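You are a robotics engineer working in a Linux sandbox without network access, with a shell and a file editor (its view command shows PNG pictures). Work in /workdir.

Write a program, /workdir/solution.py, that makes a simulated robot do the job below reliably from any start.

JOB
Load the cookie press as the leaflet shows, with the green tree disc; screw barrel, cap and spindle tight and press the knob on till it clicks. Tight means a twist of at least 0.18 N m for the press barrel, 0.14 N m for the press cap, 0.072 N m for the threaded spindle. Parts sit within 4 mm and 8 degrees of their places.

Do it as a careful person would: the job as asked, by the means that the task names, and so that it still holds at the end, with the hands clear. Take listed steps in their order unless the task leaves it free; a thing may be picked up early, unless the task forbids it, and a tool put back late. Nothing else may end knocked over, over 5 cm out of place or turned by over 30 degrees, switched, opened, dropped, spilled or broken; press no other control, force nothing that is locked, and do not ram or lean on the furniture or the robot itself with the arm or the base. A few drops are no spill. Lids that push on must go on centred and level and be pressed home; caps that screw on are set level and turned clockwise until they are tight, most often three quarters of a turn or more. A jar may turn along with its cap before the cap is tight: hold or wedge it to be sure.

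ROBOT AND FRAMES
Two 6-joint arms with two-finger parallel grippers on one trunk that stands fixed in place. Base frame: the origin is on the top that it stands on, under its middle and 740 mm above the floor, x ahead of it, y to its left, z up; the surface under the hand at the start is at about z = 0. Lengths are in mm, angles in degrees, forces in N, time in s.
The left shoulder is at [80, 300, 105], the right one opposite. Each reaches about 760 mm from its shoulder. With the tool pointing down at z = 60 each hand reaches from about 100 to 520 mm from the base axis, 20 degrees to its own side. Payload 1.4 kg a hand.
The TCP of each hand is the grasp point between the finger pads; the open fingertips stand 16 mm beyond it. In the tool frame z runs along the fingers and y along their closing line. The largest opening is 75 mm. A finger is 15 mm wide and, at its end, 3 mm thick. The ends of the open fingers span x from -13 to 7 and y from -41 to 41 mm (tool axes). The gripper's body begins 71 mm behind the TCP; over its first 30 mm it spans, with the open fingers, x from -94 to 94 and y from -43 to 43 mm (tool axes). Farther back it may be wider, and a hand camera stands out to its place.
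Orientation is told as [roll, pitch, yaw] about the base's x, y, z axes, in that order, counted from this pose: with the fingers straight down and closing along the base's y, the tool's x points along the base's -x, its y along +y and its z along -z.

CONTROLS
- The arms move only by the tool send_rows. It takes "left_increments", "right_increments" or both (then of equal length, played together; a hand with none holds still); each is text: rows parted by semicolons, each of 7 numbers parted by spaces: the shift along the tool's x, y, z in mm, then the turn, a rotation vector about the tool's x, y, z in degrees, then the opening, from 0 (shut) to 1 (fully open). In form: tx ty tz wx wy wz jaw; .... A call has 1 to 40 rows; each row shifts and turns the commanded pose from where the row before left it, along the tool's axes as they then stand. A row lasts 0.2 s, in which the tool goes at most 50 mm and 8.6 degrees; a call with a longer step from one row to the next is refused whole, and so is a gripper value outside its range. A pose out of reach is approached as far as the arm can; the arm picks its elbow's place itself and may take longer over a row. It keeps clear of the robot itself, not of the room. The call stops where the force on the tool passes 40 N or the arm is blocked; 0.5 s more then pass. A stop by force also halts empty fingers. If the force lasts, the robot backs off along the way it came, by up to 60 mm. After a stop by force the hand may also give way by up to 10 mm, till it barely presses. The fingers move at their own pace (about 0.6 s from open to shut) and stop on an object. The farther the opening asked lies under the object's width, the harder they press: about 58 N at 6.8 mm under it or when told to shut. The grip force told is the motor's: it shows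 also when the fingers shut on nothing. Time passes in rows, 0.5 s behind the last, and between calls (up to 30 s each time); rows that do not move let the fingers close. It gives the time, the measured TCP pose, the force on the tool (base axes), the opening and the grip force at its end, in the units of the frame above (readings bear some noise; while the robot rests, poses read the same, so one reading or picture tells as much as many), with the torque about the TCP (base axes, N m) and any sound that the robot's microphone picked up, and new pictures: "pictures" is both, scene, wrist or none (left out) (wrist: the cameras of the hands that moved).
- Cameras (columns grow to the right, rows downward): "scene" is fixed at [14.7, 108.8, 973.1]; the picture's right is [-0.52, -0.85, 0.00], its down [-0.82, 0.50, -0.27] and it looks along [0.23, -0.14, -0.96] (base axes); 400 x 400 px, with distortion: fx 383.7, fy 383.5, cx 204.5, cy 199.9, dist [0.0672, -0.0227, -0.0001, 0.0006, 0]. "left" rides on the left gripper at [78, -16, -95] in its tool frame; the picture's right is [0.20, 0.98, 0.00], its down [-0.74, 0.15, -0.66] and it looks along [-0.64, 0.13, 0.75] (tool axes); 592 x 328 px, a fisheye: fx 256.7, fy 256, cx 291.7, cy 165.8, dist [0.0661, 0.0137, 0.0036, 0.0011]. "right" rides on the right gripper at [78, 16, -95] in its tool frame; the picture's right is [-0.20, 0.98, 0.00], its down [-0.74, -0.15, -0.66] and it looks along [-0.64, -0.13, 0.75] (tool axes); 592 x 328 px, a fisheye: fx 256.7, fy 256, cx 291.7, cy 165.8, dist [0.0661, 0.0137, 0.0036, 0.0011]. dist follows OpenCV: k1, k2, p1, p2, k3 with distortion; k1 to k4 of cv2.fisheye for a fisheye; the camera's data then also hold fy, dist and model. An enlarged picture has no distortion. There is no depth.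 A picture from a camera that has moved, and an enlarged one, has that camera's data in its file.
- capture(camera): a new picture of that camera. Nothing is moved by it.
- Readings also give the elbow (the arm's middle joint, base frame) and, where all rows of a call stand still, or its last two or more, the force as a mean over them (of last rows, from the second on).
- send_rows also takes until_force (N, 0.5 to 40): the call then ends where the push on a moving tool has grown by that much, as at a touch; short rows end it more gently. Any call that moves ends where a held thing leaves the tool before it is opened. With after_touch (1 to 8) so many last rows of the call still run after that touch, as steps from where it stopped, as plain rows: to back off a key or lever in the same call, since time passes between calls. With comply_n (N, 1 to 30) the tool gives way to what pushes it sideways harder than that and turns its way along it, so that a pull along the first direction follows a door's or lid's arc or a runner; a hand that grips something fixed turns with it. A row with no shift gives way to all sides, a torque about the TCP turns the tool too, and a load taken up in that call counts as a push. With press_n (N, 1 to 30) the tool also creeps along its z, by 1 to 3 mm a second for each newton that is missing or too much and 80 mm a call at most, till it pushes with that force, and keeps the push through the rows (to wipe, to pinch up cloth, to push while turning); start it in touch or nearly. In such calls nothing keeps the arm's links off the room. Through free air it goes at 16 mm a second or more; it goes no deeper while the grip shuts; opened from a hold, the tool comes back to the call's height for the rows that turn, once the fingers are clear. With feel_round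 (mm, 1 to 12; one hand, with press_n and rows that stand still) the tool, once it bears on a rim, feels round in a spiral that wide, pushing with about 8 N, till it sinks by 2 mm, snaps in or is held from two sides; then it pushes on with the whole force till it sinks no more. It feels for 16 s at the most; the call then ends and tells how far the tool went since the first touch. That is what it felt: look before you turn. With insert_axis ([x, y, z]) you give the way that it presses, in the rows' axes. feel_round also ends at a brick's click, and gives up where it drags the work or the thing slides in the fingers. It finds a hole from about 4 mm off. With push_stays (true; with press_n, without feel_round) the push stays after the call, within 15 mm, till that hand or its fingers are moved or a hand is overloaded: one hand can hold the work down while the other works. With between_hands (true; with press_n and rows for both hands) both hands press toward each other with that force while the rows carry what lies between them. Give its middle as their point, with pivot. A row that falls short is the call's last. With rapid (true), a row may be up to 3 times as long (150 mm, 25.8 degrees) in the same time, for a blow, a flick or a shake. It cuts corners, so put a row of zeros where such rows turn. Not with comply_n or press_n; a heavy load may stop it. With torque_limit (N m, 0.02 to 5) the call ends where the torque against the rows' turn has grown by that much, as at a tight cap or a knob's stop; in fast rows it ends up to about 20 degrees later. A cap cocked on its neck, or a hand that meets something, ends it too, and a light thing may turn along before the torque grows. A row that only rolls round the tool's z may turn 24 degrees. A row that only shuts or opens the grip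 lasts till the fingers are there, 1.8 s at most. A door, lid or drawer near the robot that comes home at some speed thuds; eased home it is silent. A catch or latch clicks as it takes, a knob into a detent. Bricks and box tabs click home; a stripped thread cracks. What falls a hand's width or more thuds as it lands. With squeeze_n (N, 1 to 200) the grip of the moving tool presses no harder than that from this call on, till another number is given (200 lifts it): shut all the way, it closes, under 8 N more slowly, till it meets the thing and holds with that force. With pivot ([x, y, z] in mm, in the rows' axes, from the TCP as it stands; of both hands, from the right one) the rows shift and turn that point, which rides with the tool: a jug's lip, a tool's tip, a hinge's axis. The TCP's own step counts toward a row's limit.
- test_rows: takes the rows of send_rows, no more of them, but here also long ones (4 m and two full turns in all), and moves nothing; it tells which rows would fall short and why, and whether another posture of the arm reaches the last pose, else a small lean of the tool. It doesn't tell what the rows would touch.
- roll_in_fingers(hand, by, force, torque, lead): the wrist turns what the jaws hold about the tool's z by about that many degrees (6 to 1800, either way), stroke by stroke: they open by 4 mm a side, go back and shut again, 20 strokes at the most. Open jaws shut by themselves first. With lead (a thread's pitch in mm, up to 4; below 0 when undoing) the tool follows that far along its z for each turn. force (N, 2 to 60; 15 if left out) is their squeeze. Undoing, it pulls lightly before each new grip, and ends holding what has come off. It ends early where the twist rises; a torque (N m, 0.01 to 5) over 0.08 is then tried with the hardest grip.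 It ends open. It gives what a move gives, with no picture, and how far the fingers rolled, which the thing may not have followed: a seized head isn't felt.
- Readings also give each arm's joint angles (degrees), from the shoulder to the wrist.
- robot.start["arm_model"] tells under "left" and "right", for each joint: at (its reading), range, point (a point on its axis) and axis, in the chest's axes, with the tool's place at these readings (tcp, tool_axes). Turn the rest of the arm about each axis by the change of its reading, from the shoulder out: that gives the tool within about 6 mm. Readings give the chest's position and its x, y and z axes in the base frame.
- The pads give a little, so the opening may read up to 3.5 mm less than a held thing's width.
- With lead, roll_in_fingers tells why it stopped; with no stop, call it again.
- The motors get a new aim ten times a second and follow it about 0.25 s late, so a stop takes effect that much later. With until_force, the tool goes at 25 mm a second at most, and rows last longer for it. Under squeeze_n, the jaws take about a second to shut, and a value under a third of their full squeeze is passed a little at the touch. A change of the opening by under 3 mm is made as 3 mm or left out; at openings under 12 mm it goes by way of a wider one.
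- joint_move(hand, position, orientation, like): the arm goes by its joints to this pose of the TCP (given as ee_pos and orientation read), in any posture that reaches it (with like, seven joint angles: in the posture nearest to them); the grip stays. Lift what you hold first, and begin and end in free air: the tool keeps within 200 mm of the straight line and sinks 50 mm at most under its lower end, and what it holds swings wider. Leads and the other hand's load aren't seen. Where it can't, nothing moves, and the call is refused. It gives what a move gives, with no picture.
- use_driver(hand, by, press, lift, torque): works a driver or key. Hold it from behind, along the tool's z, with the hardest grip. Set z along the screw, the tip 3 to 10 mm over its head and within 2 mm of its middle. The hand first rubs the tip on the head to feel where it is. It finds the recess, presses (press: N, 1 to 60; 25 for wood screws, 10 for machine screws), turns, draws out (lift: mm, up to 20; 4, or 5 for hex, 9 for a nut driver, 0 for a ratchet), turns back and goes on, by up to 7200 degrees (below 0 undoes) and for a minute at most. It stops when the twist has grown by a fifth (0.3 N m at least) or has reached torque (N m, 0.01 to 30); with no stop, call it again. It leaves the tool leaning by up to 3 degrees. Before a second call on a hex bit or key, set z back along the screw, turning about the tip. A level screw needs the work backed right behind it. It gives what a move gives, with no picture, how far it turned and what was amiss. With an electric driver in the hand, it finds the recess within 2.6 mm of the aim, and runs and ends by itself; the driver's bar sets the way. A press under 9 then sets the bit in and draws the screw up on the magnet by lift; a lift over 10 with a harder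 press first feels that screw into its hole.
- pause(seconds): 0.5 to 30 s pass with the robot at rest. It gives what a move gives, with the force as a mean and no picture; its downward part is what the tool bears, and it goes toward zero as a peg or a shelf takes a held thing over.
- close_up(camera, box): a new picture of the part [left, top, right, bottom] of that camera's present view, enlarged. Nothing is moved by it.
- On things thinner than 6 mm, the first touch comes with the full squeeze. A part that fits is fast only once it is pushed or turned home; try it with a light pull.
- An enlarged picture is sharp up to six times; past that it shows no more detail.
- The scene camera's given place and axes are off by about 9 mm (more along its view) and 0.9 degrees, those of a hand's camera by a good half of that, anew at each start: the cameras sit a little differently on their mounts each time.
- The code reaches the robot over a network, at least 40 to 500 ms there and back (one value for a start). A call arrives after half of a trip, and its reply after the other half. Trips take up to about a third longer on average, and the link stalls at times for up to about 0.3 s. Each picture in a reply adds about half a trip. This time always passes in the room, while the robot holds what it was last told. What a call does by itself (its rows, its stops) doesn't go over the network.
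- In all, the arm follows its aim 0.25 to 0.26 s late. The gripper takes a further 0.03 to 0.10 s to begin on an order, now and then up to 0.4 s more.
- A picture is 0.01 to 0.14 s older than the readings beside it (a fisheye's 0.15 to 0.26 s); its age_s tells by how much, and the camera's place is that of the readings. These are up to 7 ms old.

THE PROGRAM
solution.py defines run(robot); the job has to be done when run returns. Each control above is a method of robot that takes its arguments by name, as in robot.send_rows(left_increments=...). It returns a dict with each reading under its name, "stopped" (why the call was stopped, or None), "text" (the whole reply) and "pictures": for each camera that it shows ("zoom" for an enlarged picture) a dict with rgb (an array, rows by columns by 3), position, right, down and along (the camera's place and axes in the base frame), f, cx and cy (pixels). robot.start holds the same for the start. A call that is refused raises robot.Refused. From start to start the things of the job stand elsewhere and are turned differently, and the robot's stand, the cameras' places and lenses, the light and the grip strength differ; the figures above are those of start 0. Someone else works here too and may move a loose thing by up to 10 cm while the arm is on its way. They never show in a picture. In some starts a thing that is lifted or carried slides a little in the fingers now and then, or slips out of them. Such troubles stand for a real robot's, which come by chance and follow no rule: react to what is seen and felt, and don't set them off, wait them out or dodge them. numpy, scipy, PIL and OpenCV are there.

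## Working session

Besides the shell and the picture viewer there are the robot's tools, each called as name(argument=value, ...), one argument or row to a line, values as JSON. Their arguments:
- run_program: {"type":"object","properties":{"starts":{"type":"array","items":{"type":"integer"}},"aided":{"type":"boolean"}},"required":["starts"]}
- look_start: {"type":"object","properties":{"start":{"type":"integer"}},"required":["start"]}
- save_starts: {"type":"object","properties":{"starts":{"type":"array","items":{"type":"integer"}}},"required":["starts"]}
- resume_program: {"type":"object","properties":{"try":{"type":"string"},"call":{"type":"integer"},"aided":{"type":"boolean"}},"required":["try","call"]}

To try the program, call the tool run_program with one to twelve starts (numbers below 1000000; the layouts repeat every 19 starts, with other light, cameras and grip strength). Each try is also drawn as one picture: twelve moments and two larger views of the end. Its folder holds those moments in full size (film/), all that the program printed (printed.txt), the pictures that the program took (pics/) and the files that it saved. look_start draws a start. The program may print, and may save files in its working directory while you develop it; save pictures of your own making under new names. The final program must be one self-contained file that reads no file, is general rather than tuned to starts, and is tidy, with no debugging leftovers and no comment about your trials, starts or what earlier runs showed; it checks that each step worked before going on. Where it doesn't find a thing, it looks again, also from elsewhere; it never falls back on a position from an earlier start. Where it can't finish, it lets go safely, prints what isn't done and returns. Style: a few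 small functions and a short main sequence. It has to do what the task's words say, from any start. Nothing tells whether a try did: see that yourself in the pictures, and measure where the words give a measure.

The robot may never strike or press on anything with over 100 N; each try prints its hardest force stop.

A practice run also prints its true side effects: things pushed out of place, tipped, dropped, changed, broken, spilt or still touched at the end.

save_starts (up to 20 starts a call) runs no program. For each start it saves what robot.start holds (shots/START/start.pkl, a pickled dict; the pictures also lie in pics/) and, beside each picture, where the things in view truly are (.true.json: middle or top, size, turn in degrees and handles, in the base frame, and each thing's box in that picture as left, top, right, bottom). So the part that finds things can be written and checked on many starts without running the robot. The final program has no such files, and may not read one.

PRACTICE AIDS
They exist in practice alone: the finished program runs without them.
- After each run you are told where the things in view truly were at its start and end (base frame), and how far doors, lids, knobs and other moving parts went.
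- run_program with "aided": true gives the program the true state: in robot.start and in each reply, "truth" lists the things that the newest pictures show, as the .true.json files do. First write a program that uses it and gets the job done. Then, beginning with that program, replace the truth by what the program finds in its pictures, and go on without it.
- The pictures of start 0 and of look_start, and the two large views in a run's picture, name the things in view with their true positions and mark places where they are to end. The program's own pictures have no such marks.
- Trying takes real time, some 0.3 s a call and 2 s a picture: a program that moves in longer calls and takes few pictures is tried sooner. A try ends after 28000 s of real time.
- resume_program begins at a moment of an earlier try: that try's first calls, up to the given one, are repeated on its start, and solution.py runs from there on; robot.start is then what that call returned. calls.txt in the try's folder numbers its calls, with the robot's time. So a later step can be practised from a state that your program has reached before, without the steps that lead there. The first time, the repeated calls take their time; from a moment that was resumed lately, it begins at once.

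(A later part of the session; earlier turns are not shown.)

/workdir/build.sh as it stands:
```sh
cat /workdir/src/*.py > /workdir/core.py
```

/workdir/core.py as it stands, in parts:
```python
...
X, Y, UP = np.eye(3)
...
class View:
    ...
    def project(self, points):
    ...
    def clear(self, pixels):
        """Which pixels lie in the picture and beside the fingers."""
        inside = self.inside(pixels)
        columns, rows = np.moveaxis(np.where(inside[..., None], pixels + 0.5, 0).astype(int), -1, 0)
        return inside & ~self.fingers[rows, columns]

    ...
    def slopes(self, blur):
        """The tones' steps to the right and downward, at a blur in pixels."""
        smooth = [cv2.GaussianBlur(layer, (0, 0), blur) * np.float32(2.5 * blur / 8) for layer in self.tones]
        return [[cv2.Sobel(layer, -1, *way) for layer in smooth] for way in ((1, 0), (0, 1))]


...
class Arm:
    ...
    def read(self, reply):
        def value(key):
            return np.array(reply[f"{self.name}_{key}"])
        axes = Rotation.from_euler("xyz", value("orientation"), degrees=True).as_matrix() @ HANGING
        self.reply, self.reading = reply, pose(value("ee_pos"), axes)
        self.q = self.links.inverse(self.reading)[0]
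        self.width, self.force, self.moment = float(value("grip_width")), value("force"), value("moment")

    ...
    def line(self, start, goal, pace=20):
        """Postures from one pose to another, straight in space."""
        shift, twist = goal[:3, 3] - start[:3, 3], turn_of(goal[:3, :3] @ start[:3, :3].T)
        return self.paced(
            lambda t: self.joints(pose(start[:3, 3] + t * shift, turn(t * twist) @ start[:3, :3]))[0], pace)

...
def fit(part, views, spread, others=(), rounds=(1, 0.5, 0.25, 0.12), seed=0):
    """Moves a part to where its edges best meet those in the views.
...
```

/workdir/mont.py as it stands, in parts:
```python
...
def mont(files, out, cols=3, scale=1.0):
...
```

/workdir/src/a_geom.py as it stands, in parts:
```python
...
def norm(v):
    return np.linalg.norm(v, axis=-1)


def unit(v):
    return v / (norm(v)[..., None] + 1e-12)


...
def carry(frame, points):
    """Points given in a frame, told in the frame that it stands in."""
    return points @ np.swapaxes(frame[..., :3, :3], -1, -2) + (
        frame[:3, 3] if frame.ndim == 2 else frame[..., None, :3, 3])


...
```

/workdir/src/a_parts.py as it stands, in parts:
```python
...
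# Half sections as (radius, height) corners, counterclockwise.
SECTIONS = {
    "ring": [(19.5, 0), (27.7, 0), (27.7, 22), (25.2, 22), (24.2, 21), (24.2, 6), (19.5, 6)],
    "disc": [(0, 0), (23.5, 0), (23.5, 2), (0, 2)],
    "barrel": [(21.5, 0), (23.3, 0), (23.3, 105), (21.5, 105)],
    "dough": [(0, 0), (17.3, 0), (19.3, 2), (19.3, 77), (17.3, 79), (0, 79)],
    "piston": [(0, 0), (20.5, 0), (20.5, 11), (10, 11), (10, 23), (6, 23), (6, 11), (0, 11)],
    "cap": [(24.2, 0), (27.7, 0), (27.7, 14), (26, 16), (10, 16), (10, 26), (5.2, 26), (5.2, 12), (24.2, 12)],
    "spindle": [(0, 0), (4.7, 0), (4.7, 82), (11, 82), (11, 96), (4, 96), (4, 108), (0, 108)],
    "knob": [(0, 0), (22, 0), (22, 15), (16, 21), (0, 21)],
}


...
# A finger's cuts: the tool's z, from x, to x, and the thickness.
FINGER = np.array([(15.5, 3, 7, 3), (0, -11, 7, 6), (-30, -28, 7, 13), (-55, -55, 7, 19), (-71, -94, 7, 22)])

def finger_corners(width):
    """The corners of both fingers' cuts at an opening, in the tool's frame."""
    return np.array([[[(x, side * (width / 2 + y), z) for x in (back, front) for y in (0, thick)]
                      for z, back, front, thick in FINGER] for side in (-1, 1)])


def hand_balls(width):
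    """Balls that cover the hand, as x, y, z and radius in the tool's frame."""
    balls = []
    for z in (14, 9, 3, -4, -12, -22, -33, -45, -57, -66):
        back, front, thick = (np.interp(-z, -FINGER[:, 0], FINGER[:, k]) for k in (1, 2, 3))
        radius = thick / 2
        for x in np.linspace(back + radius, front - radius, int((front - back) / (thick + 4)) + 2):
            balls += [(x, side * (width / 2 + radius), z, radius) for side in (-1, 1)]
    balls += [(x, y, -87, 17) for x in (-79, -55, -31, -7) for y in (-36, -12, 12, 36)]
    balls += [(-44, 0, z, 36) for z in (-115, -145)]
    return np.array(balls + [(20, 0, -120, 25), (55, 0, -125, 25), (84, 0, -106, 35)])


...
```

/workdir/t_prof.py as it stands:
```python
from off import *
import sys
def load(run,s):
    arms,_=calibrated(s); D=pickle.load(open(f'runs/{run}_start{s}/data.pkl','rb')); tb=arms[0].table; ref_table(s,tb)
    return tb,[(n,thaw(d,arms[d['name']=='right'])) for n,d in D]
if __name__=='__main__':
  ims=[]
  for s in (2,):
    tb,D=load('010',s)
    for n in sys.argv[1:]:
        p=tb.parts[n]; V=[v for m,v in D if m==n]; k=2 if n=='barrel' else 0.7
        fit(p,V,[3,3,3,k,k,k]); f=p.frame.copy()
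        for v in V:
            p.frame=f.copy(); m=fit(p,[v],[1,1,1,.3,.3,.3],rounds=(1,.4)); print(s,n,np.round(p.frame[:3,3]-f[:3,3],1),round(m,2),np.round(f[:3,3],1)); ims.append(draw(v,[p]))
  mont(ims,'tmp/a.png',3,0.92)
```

View /workdir/tmp/a.png

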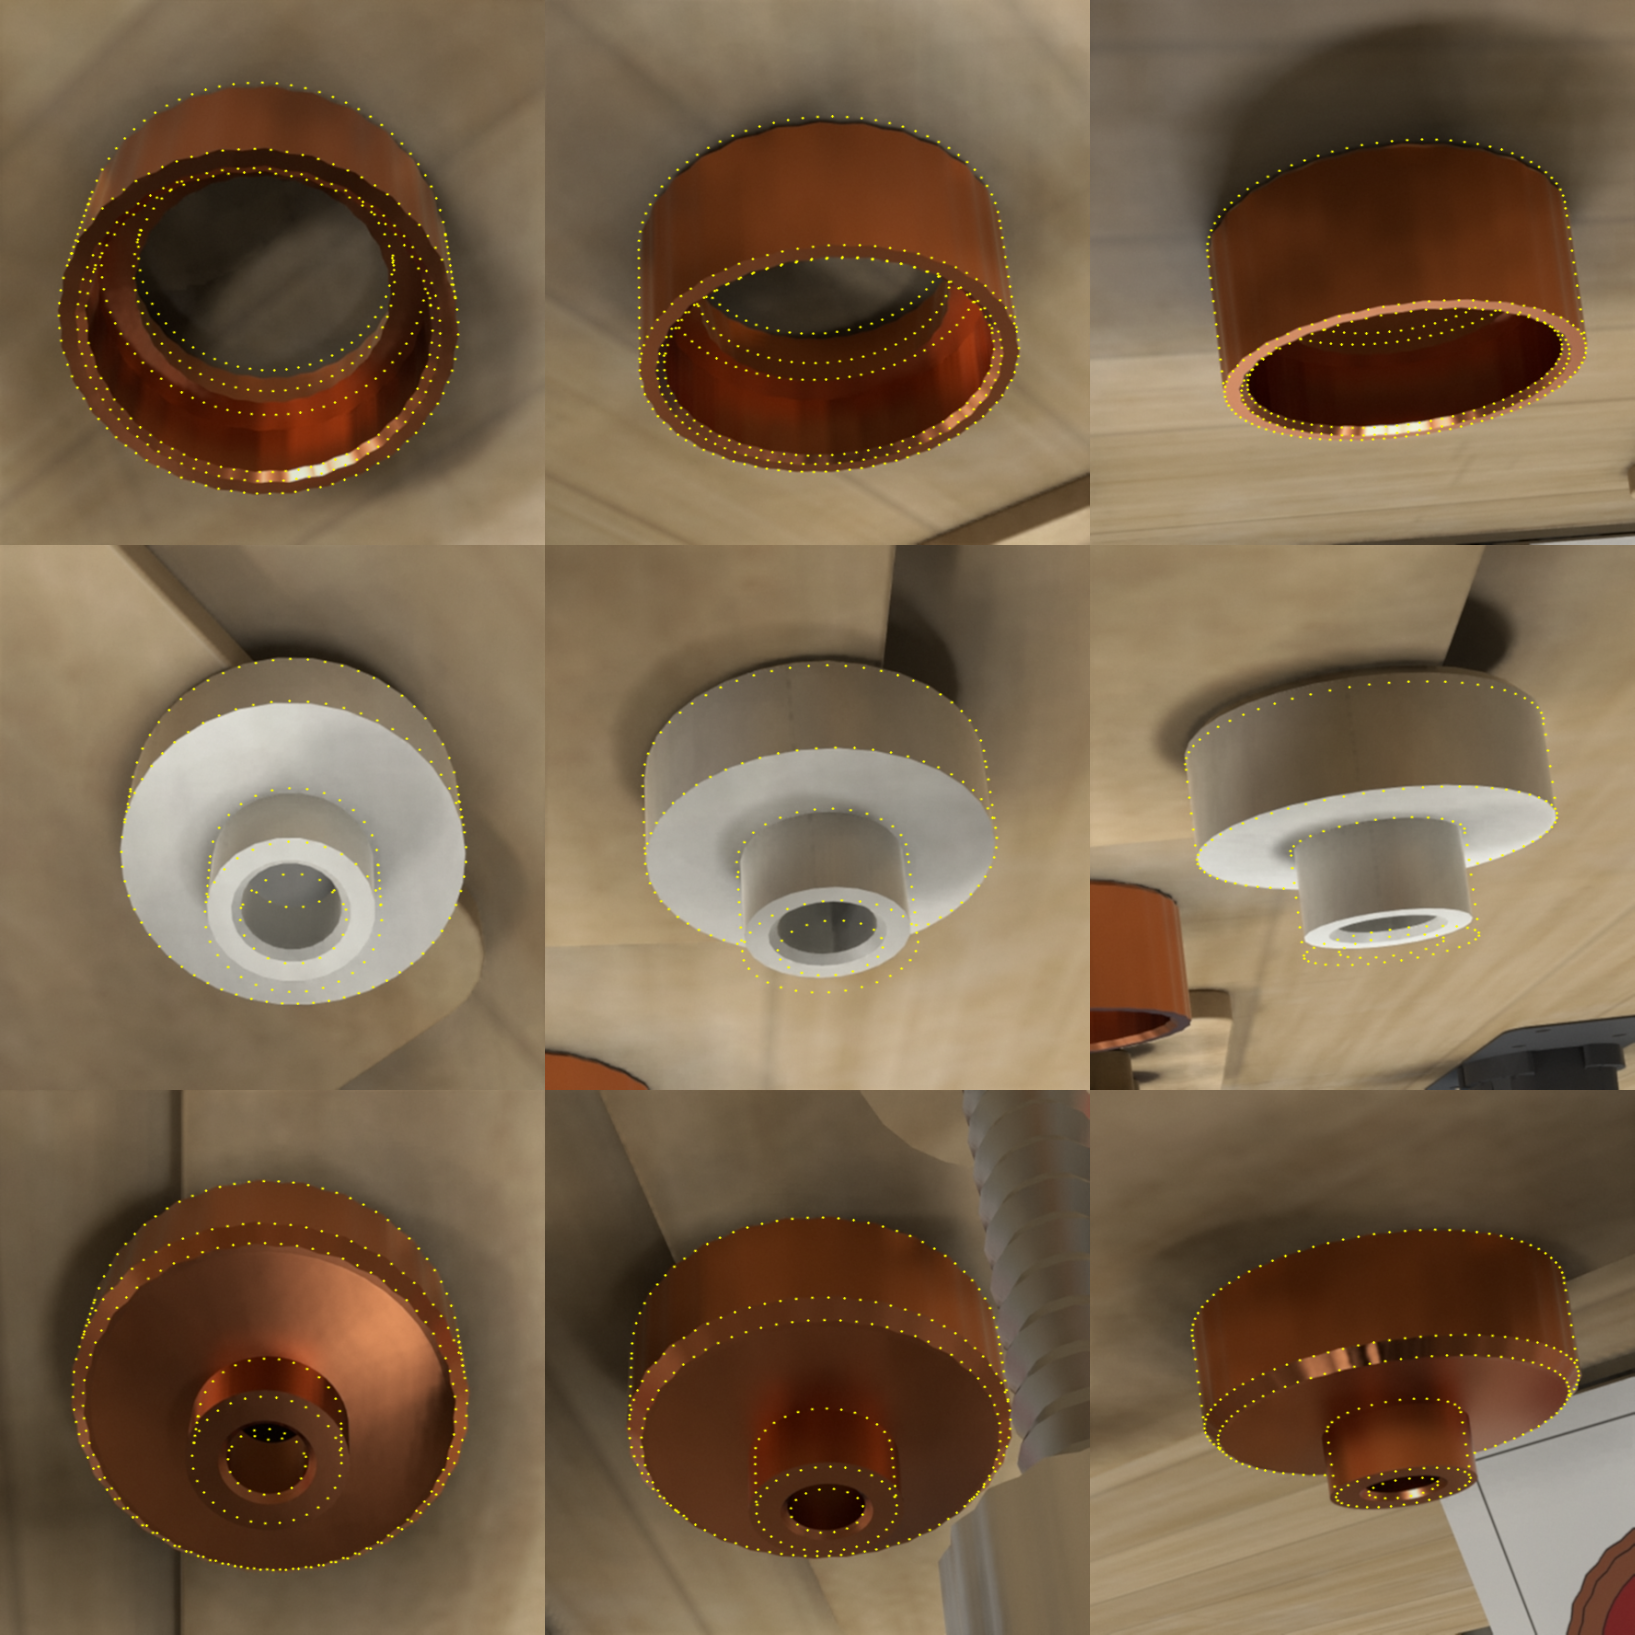

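```bash
cd /workdir && export OMP_NUM_THREADS=1; sed -i "s/mont(ims,'tmp\/a.png',3,0.92)/mont(ims,'tmp\/a.png',4,0.7)/" t_prof.py; python t_prof.py knob spindle barrel dough disc
```

```text
2 knob [ 0.2  0.3 -1.4] 0.68 [ 234.1 -221.5   10.6]
2 knob [ 1.1 -0.4 -0.4] 0.65 [ 234.1 -221.5   10.6]
2 knob [ 0.7  1.3 -0.3] 0.63 [ 234.1 -221.5   10.6]
2 spindle [ 0.5  2.1 -3.2] 0.44 [ 315.1 -254.8    9.8]
2 spindle [ 0.7 -1.6 -1. ] 0.41 [ 315.1 -254.8    9.8]
2 spindle [ 0.8 -0.1  0.1] 0.3 [ 315.1 -254.8    9.8]
2 spindle [ 1.1 -0.1 -0.6] 0.45 [ 315.1 -254.8    9.8]
2 spindle [ 0.8 -0.5  0.1] 0.41 [ 315.1 -254.8    9.8]
2 barrel [-1.2 -0.7 -1. ] 0.47 [405.6 116.2  32.5]
2 barrel [ 0.3 -0.2 -1.4] 0.47 [405.6 116.2  32.5]
2 barrel [-0.5  1.1 -0.8] 0.53 [405.6 116.2  32.5]
2 dough [-0.1 -0.4  0.4] 0.62 [337.2 191.8   8.9]
2 dough [ 0.7 -0.1 -0.1] 0.6 [337.2 191.8   8.9]
2 dough [ 0.6  1.  -0.1] 0.54 [337.2 191.8   8.9]
2 disc [ 0.2  0.3 -0.4] 0.76 [237.5 149.2  24.8]
2 disc [-0.1 -0.5 -0.1] 0.82 [237.5 149.2  24.8]
2 disc [0.1 0.3 0.1] 0.8 [237.5 149.2  24.8]
```

View /workdir/tmp/a.png

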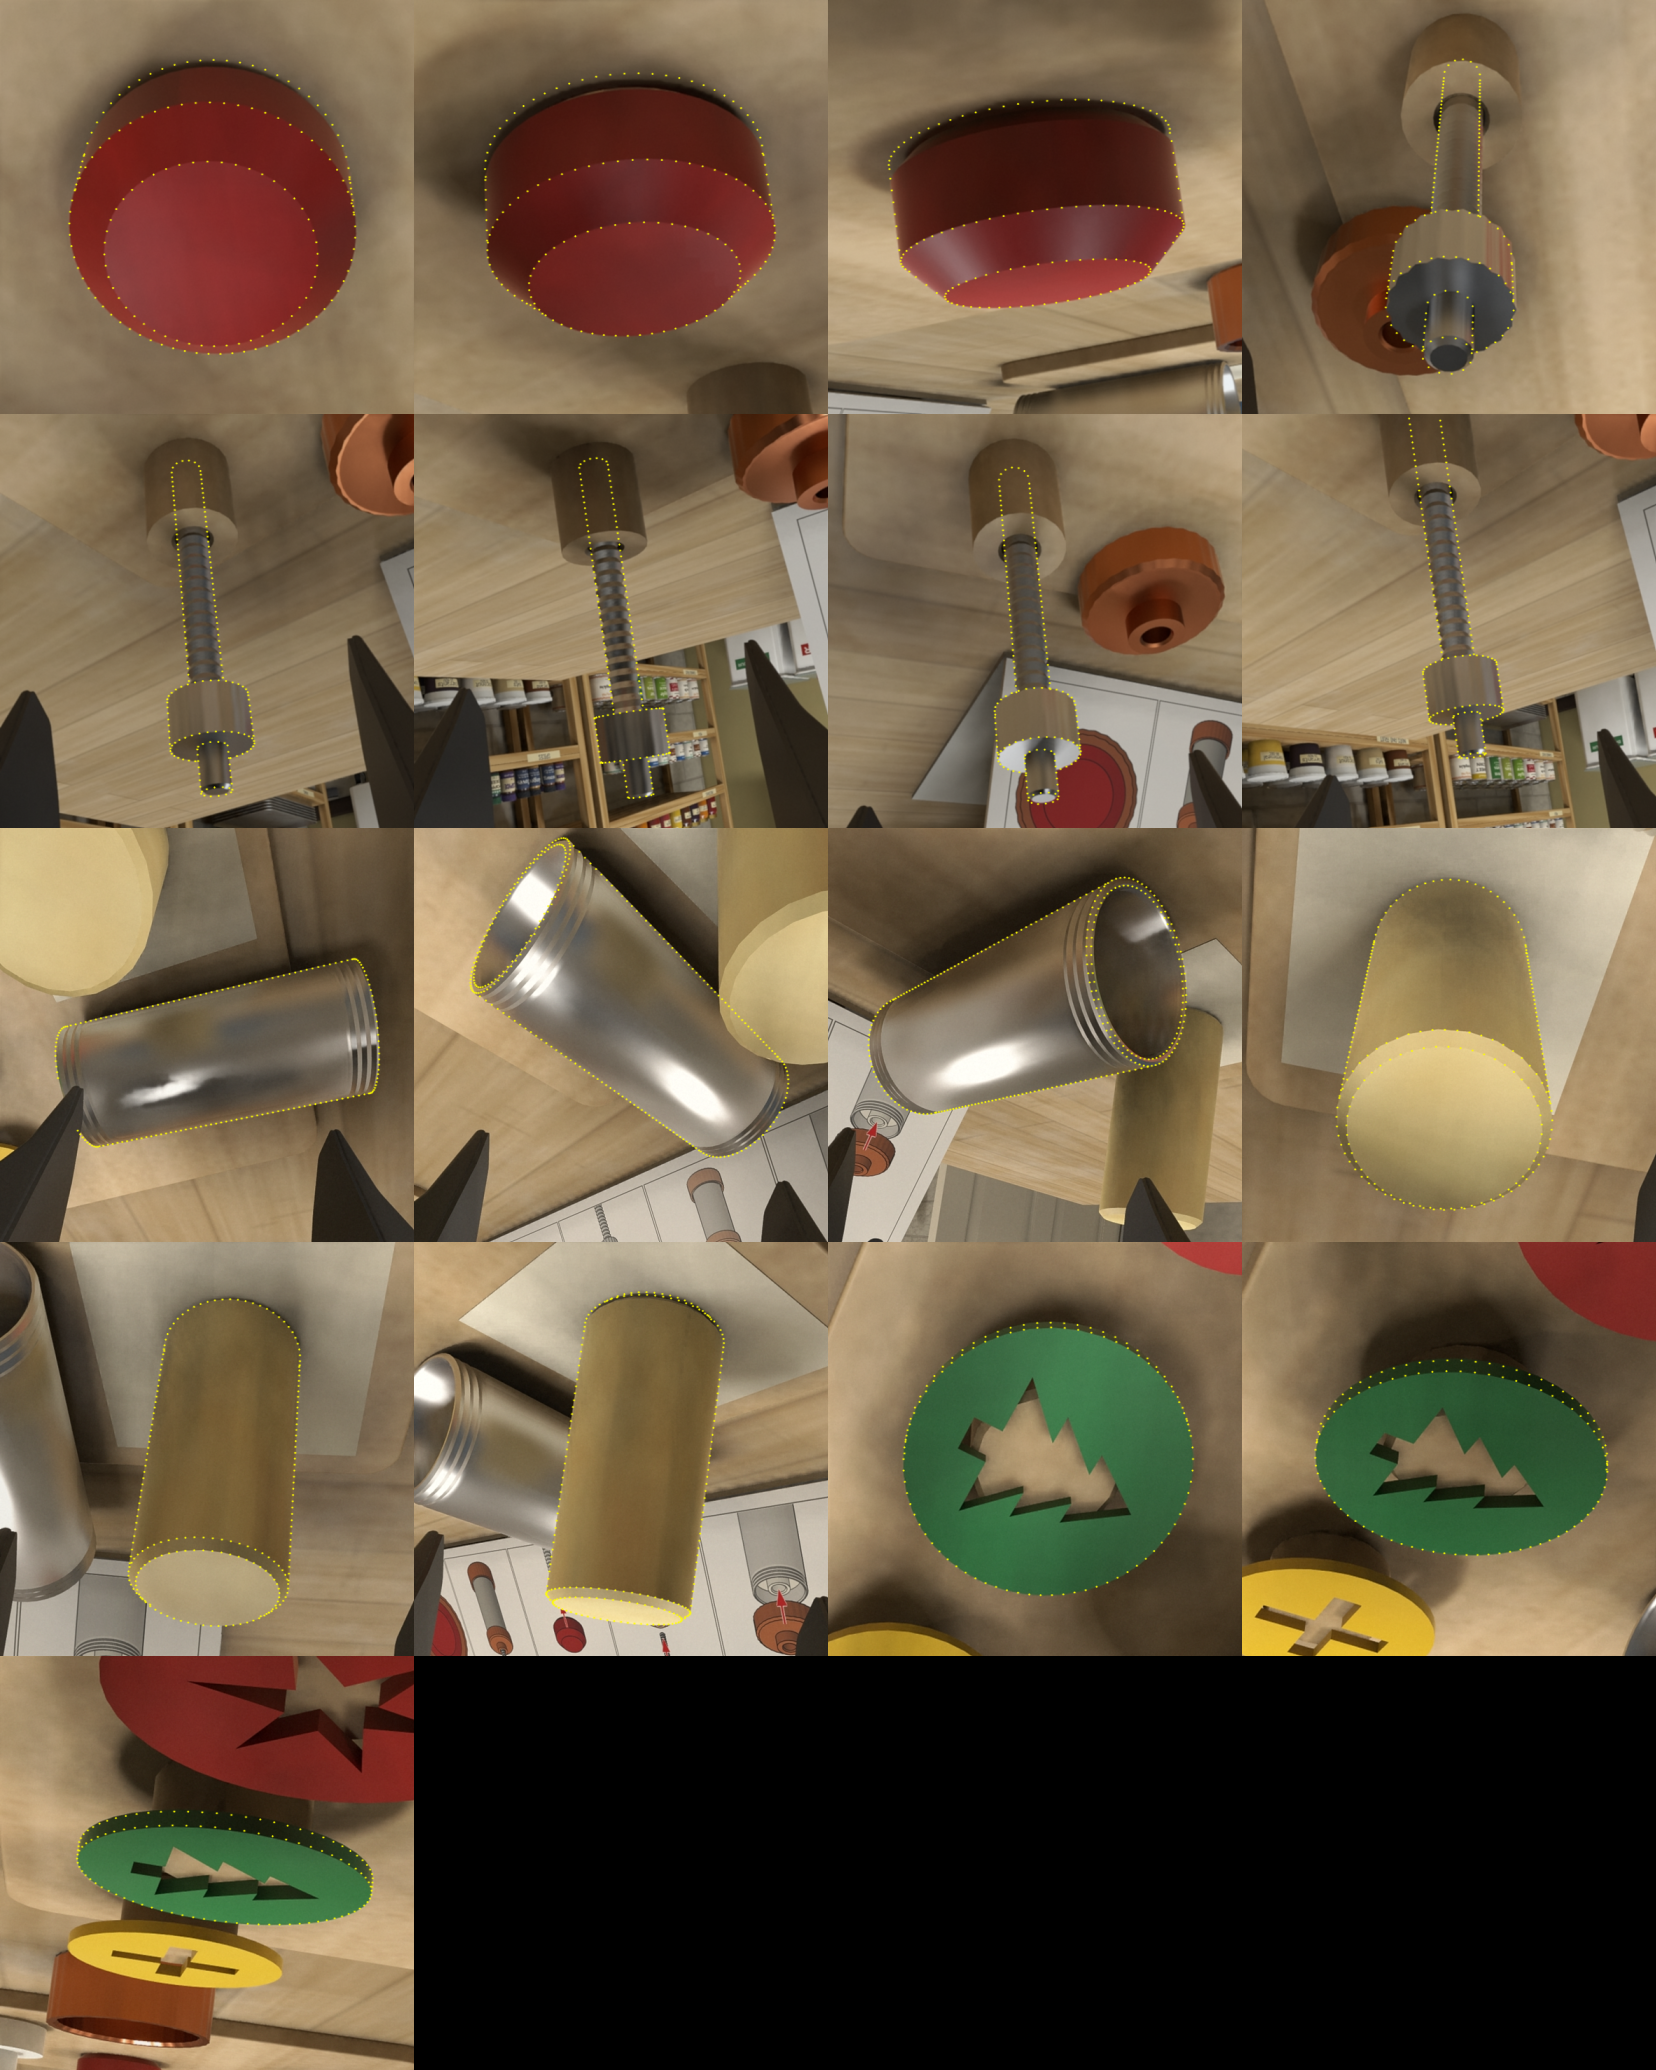

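```bash
cd /workdir && export OMP_NUM_THREADS=1; python - <<'E'
import re
s=open('/workdir/src/a_parts.py').read()
a=s.index('SECTIONS = {'); b=s.index('}\n',a)+2
s=s[:a]+'''SECTIONS = {
    "ring": [(20, 0), (27.5, 0), (27.5, 22), (25.2, 22), (24.2, 21), (24.2, 4), (20, 4)],
    "disc": [(0, 0), (23.5, 0), (23.5, 2), (0, 2)],
    "barrel": [(21.5, 0), (23.3, 0), (23.3, 105), (21.5, 105)],
    "dough": [(0, 0), (17.3, 0), (19.3, 2), (19.3, 77), (17.3, 79), (0, 79)],
    "piston": [(0, 0), (18.5, 0), (20.5, 2), (20.5, 13), (9.5, 13), (9.5, 23), (6.5, 23), (5.5, 22), (5.5, 11), (0, 11)],
    "cap": [(24.2, 0), (27.5, 0), (27.5, 14), (26, 16), (10.3, 16), (10.3, 26), (6.2, 26), (5.2, 25), (5.2, 12), (24.2, 12)],
    "spindle": [(0, 0), (4.7, 0), (4.7, 82), (11, 82), (11, 96), (4, 96), (4, 107), (3, 108), (0, 108)],
    "knob": [(0, 0), (20, 0), (22, 2), (22, 15), (16, 21), (0, 21)],
}
'''+s[b:]
open('/workdir/src/a_parts.py','w').write(s)
E
sh build.sh; cat > t_rz.py <<'E'
from t_prof import *
ims=[]
data={s:load('010',s) for s in (2,5)}
for spec in sys.argv[1:]:
    n,z0=spec.split(':'); z0=float(z0)
    r=np.arange(2,30,0.1); z=np.arange(z0,z0+32,0.1); acc=np.zeros((len(z),len(r)))
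    for s,(tb,D) in data.items():
        p=tb.parts[n]; V=[v for m,v in D if m==n]; k=2 if n=='barrel' else 0.7
        fit(p,V,[3,3,3,k,k,k]); f=p.frame.copy()
        for v in V:
            p.frame=f.copy(); fit(p,[v],[1.5,1.5,1.5,.5,.5,.5],rounds=(1,.4,.2))
            gx,gy=[np.stack(g,-1) for g in v.slopes(1.5)]
            for t in np.arange(0,6.28,0.13):
                out=np.array([np.cos(t),np.sin(t),0]); P=carry(p.frame,(r[None,:,None]*out+z[:,None,None]*UP).reshape(-1,3)); px=v.project(P)
                tan=unit(v.project(P+p.frame[:3,:3]@np.cross(UP,out))-px); ok=v.clear(px); u=np.where(ok[:,None],px+.5,0).astype(int)
                a,b=gx[u[:,1],u[:,0]],gy[u[:,1],u[:,0]]
                e=np.maximum(norm(a*tan[:,1:]-b*tan[:,:1])-2*norm(a*tan[:,:1]+b*tan[:,1:]),0)*ok
                acc+=(e/(e+0.05)).reshape(acc.shape)
    im=cv2.applyColorMap((255*(acc/acc.max())**1.5).astype(np.uint8)[::-1],cv2.COLORMAP_INFERNO); im=cv2.resize(im,None,fx=2,fy=2)
    f=lambda a,b:(int((a-2)*20+1),int((z0+32-b)*20-1))
    for k in range(5,30,5): cv2.putText(im,str(k),f(k,z0+.2),0,.4,(255,255,255)); cv2.line(im,f(k,z0),f(k,z0+1),(255,255,255))
    for k in range(int(np.ceil(z0/5)*5),int(z0+32),5): cv2.putText(im,str(k),f(2.2,k),0,.4,(255,255,255)); cv2.line(im,f(2,k),f(3,k),(255,255,255))
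    for a,b in p.section: cv2.drawMarker(im,f(a,b),(0,255,0),cv2.MARKER_CROSS,6)
    pk=np.argwhere((acc==ndimage.maximum_filter(acc,9))&(acc>0.3*acc.max())); pk=sorted(pk,key=lambda k:-acc[tuple(k)])[:12]
    print(n,[(round(float(r[j]),1),round(float(z[i]),1),round(float(acc[i,j]/acc.max()),2)) for i,j in pk]); cv2.putText(im,n,(200,15),0,.6,(255,255,255)); ims.append(im)
mont(ims,'tmp/a.png',3,0.9)
E
python t_rz.py ring:-4 piston:-4 cap:-3 knob:-4 spindle:79 barrel:78
```

```text
ring [(27.6, 22.0, 1.0), (24.0, 21.0, 0.98), (25.3, 22.0, 0.89), (18.7, 10.1, 0.66), (27.4, 0.1, 0.56), (27.7, 0.8, 0.55), (19.6, 1.3, 0.39), (22.6, 19.5, 0.37), (21.5, 24.2, 0.37), (26.6, 19.8, 0.37), (22.2, 23.8, 0.36), (22.8, 23.7, 0.35)]
piston [(5.7, 22.1, 1.0), (6.7, 23.1, 0.98), (20.3, 13.0, 0.97), (9.5, 23.1, 0.94), (20.3, 1.3, 0.53), (9.5, 12.9, 0.43), (4.5, 24.4, 0.38)]
cap [(5.4, 25.2, 1.0), (6.6, 26.0, 0.94), (25.6, 16.0, 0.91), (10.9, 26.0, 0.88), (27.7, 14.0, 0.79), (27.7, 0.2, 0.58), (10.9, 17.0, 0.55), (5.8, 27.3, 0.42), (3.9, 23.7, 0.42), (4.2, 27.4, 0.42), (4.8, 27.4, 0.42), (4.1, 26.9, 0.42)]
knob [(16.0, 21.0, 1.0), (22.1, 15.0, 0.84), (22.2, 2.9, 0.47), (21.2, -0.1, 0.43), (21.6, 0.6, 0.43), (19.5, -1.0, 0.31), (18.6, 20.0, 0.3)]
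spindle [(10.8, 95.9, 1.0), (2.8, 108.1, 0.96), (4.0, 107.1, 0.82), (11.0, 82.0, 0.53), (4.0, 96.0, 0.46), (2.1, 106.4, 0.39)]
barrel [(23.6, 104.2, 1.0), (23.2, 104.9, 0.96), (21.7, 105.1, 0.84), (22.3, 105.4, 0.84), (23.5, 101.0, 0.59), (23.6, 98.0, 0.57), (23.6, 102.5, 0.56), (23.2, 96.5, 0.52), (22.5, 97.2, 0.52), (21.3, 98.9, 0.52), (23.6, 99.4, 0.51), (19.5, 104.0, 0.49)]
```

View /workdir/tmp/a.png

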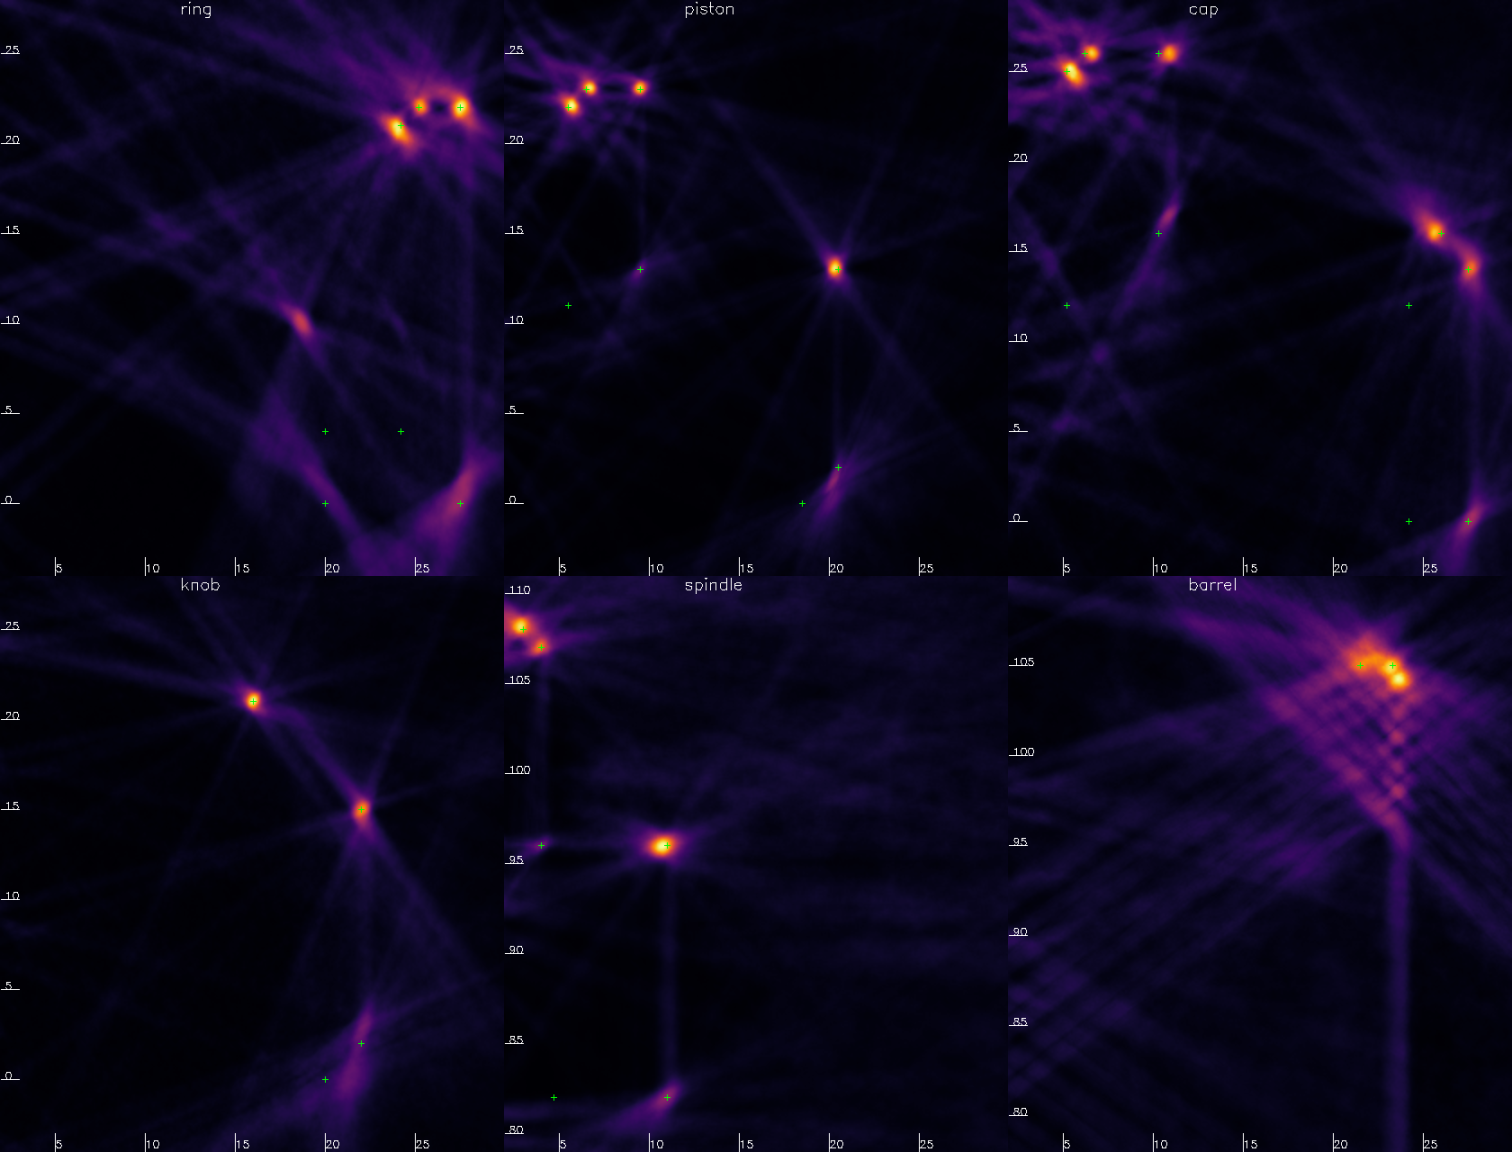

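```bash
cd /workdir && export OMP_NUM_THREADS=1; python - <<'E'
s=open('/workdir/src/a_parts.py').read()
a=s.index('SECTIONS = {'); b=s.index('}\n',a)+2
s=s[:a]+'''SECTIONS = {
    "ring": [(20.4, 0), (27.6, 0), (27.6, 22), (25.3, 22), (24, 20.8), (24, 10), (18.7, 10)],
    "disc": [(0, 0), (23.4, 0), (23.4, 2.4), (0, 2.4)],
    "barrel": [(21.4, 0), (23.4, 0), (23.4, 105), (21.4, 105)],
    "dough": [(0, 0), (17.3, 0), (19.3, 2), (19.3, 77), (17.3, 79), (0, 79)],
    "piston": [(0, 0), (18.9, 0), (20.35, 1.5), (20.35, 13), (9.5, 13), (9.5, 23), (6.7, 23), (5.7, 22),
               (5.7, 8), (0, 8)],
    "cap": [(24, 0), (27.7, 0), (27.7, 14), (25.6, 16), (11, 17), (11, 26), (6.6, 26), (5.4, 24.9),
            (5.4, 12), (24, 12)],
    "spindle": [(0, 0), (4.7, 0), (4.7, 82), (10.9, 82), (10.9, 96), (4, 96), (4, 107), (2.8, 108), (0, 108)],
    "knob": [(0, 0), (19, 0), (22, 3), (22, 15), (16, 21), (0, 21)],
}
'''+s[b:]
open('/workdir/src/a_parts.py','w').write(s)
E
sh build.sh; cat > t_hand.py <<'E'
from t_prof import *
tb,D=load('010',2); ims=[]
for n,v in D:
    if n!='hand': continue
    im=cv2.resize(v.rgb[...,::-1],None,fx=2.5,fy=2.5,interpolation=cv2.INTER_CUBIC); im=(255*(im/255.)**0.55).astype(np.uint8)
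    B=hand_balls(75); P=carry(v.other,B[:,:3]); px=(v.project(P)+.5)*2.5; m=np.zeros(im.shape[:2],np.uint8)
    for u,r,d in zip(px,B[:,3],norm(P-v.eye)): cv2.circle(m,tuple(int(x) for x in u),int(2.5*257*np.arcsin(r/d)),1,-1)
    cv2.drawContours(im,cv2.findContours(m,cv2.RETR_LIST,cv2.CHAIN_APPROX_NONE)[0],-1,(0,255,255),1)
    c=px.mean(0).astype(int); x0=np.clip(c[0]-280,0,1480-560); y0=np.clip(c[1]-180,0,820-560); ims.append(im[y0:y0+560,x0:x0+560].copy())
mont(ims,'tmp/a.png',4,0.75)
E
python t_hand.py; python t_rz.py disc:-10 dough:52 spindle:10
```

```text
disc [(23.4, 2.4, 1.0), (23.6, 0.2, 0.51)]
dough [(17.3, 79.0, 1.0), (19.3, 77.1, 0.8)]
spindle [(13.9, 27.6, 1.0), (6.5, 27.4, 0.98), (4.6, 29.1, 0.79), (4.9, 26.0, 0.66), (4.9, 41.6, 0.56), (4.8, 33.5, 0.55), (5.0, 37.7, 0.53), (2.4, 27.0, 0.51), (3.8, 39.8, 0.47), (3.9, 36.2, 0.44), (3.7, 35.6, 0.44), (6.6, 24.7, 0.43)]
```

```bash
cd /workdir && export OMP_NUM_THREADS=1; cp tmp/a.png tmp/b.png; python t_hand.py
```

```text
(no output)
```

View /workdir/tmp/a.png

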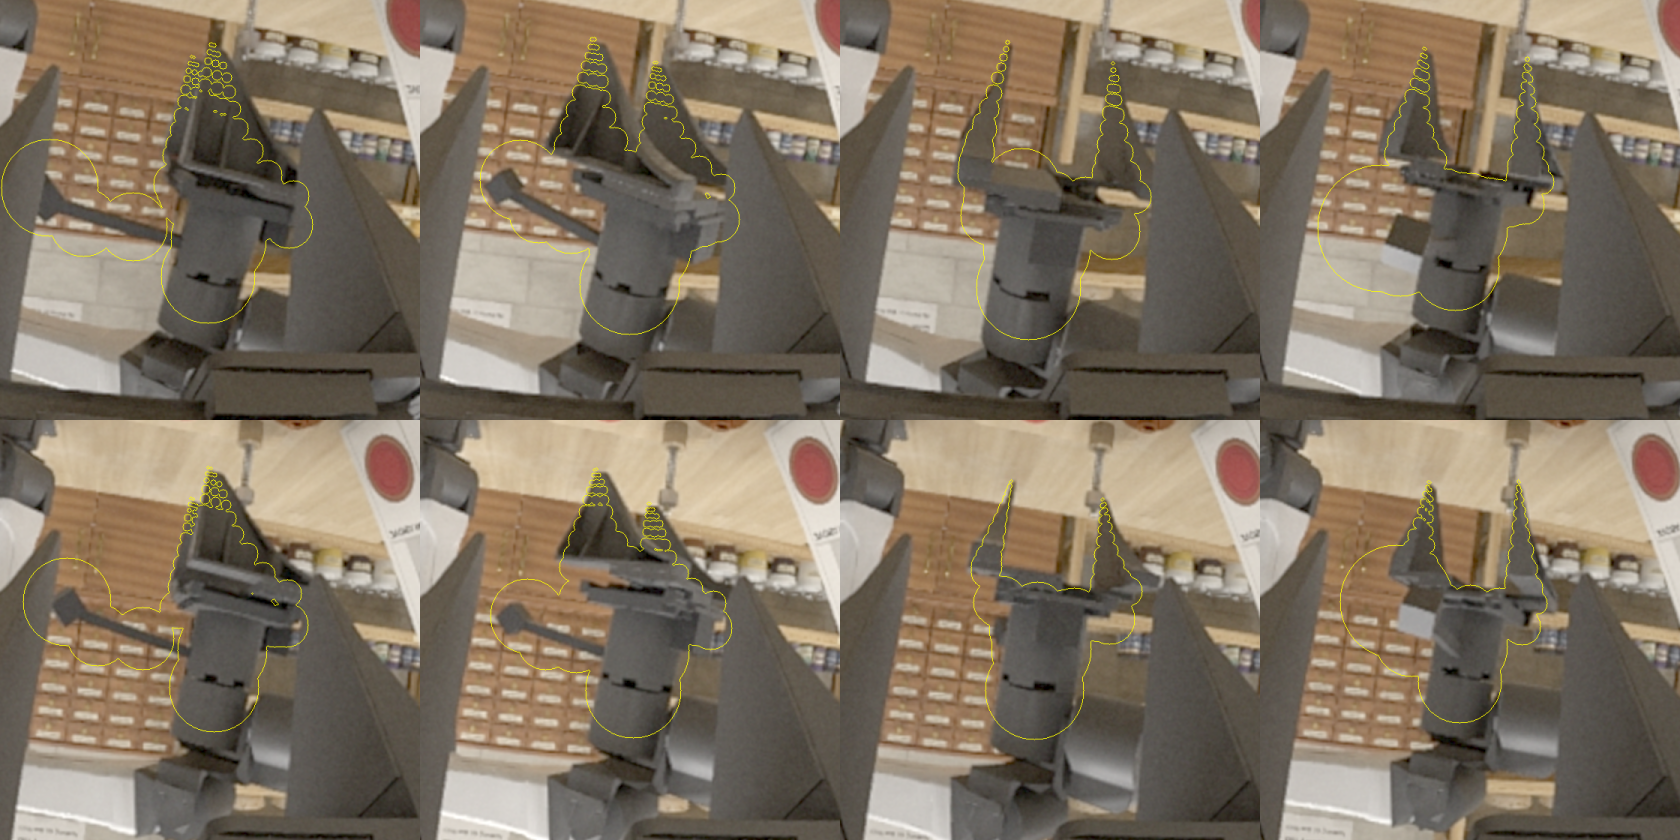

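```bash
cd /workdir && export OMP_NUM_THREADS=1; python - <<'E'
s=open('/workdir/src/a_parts.py').read()
a=s.index('FINGER = np.array'); b=s.index('\n',a)
s=s[:a]+'FINGER = np.array([(15.5, 1, 7, 3), (0, -13, 7, 6), (-25, -32, 6, 12), (-45, -53, 4, 20), (-60, -80, 2, 28),\n                   (-71, -90, 0, 28)])'+s[b:]
s=s.replace('''[(20, 0, -120, 25), (55, 0, -125, 25), (84, 0, -106, 35)]''','''[(15, 0, -115, 16), (45, 0, -110, 20), (83, -14, -101, 19), (83, 14, -101, 19)]''')
open('/workdir/src/a_parts.py','w').write(s)
E
sh build.sh; cat > t_hand.py <<'E'
from t_prof import *
tb,D=load('010',5); ims=[]; K=4
for n,v in D:
    if n!='hand': continue
    im=cv2.resize(v.rgb[...,::-1],None,fx=K,fy=K,interpolation=cv2.INTER_CUBIC); im=(255*(im/255.)**0.55).astype(np.uint8)
    C=(v.project(carry(v.other,finger_corners(75)))+.5)*K
    for f in C.astype(np.int32):
        cv2.polylines(im,[np.ascontiguousarray(f[:,k]) for k in range(4)],False,(0,255,255),1)
    for b in hand_balls(75)[-22:]:
        P=carry(v.other,b[:3]); cv2.circle(im,tuple(int(x) for x in (v.project(P)+.5)*K),int(K*257*np.arcsin(b[3]/norm(P-v.eye))),(255,200,0),1)
    c=C.reshape(-1,2).mean(0).astype(int); x0=np.clip(c[0]-430,0,592*K-760); y0=np.clip(c[1]-260,0,328*K-640); ims.append(im[y0:y0+640,x0:x0+760].copy())
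mont(ims[:4],'tmp/a.png',2,1)
E
python t_hand.py
```

```text
(no output)
```

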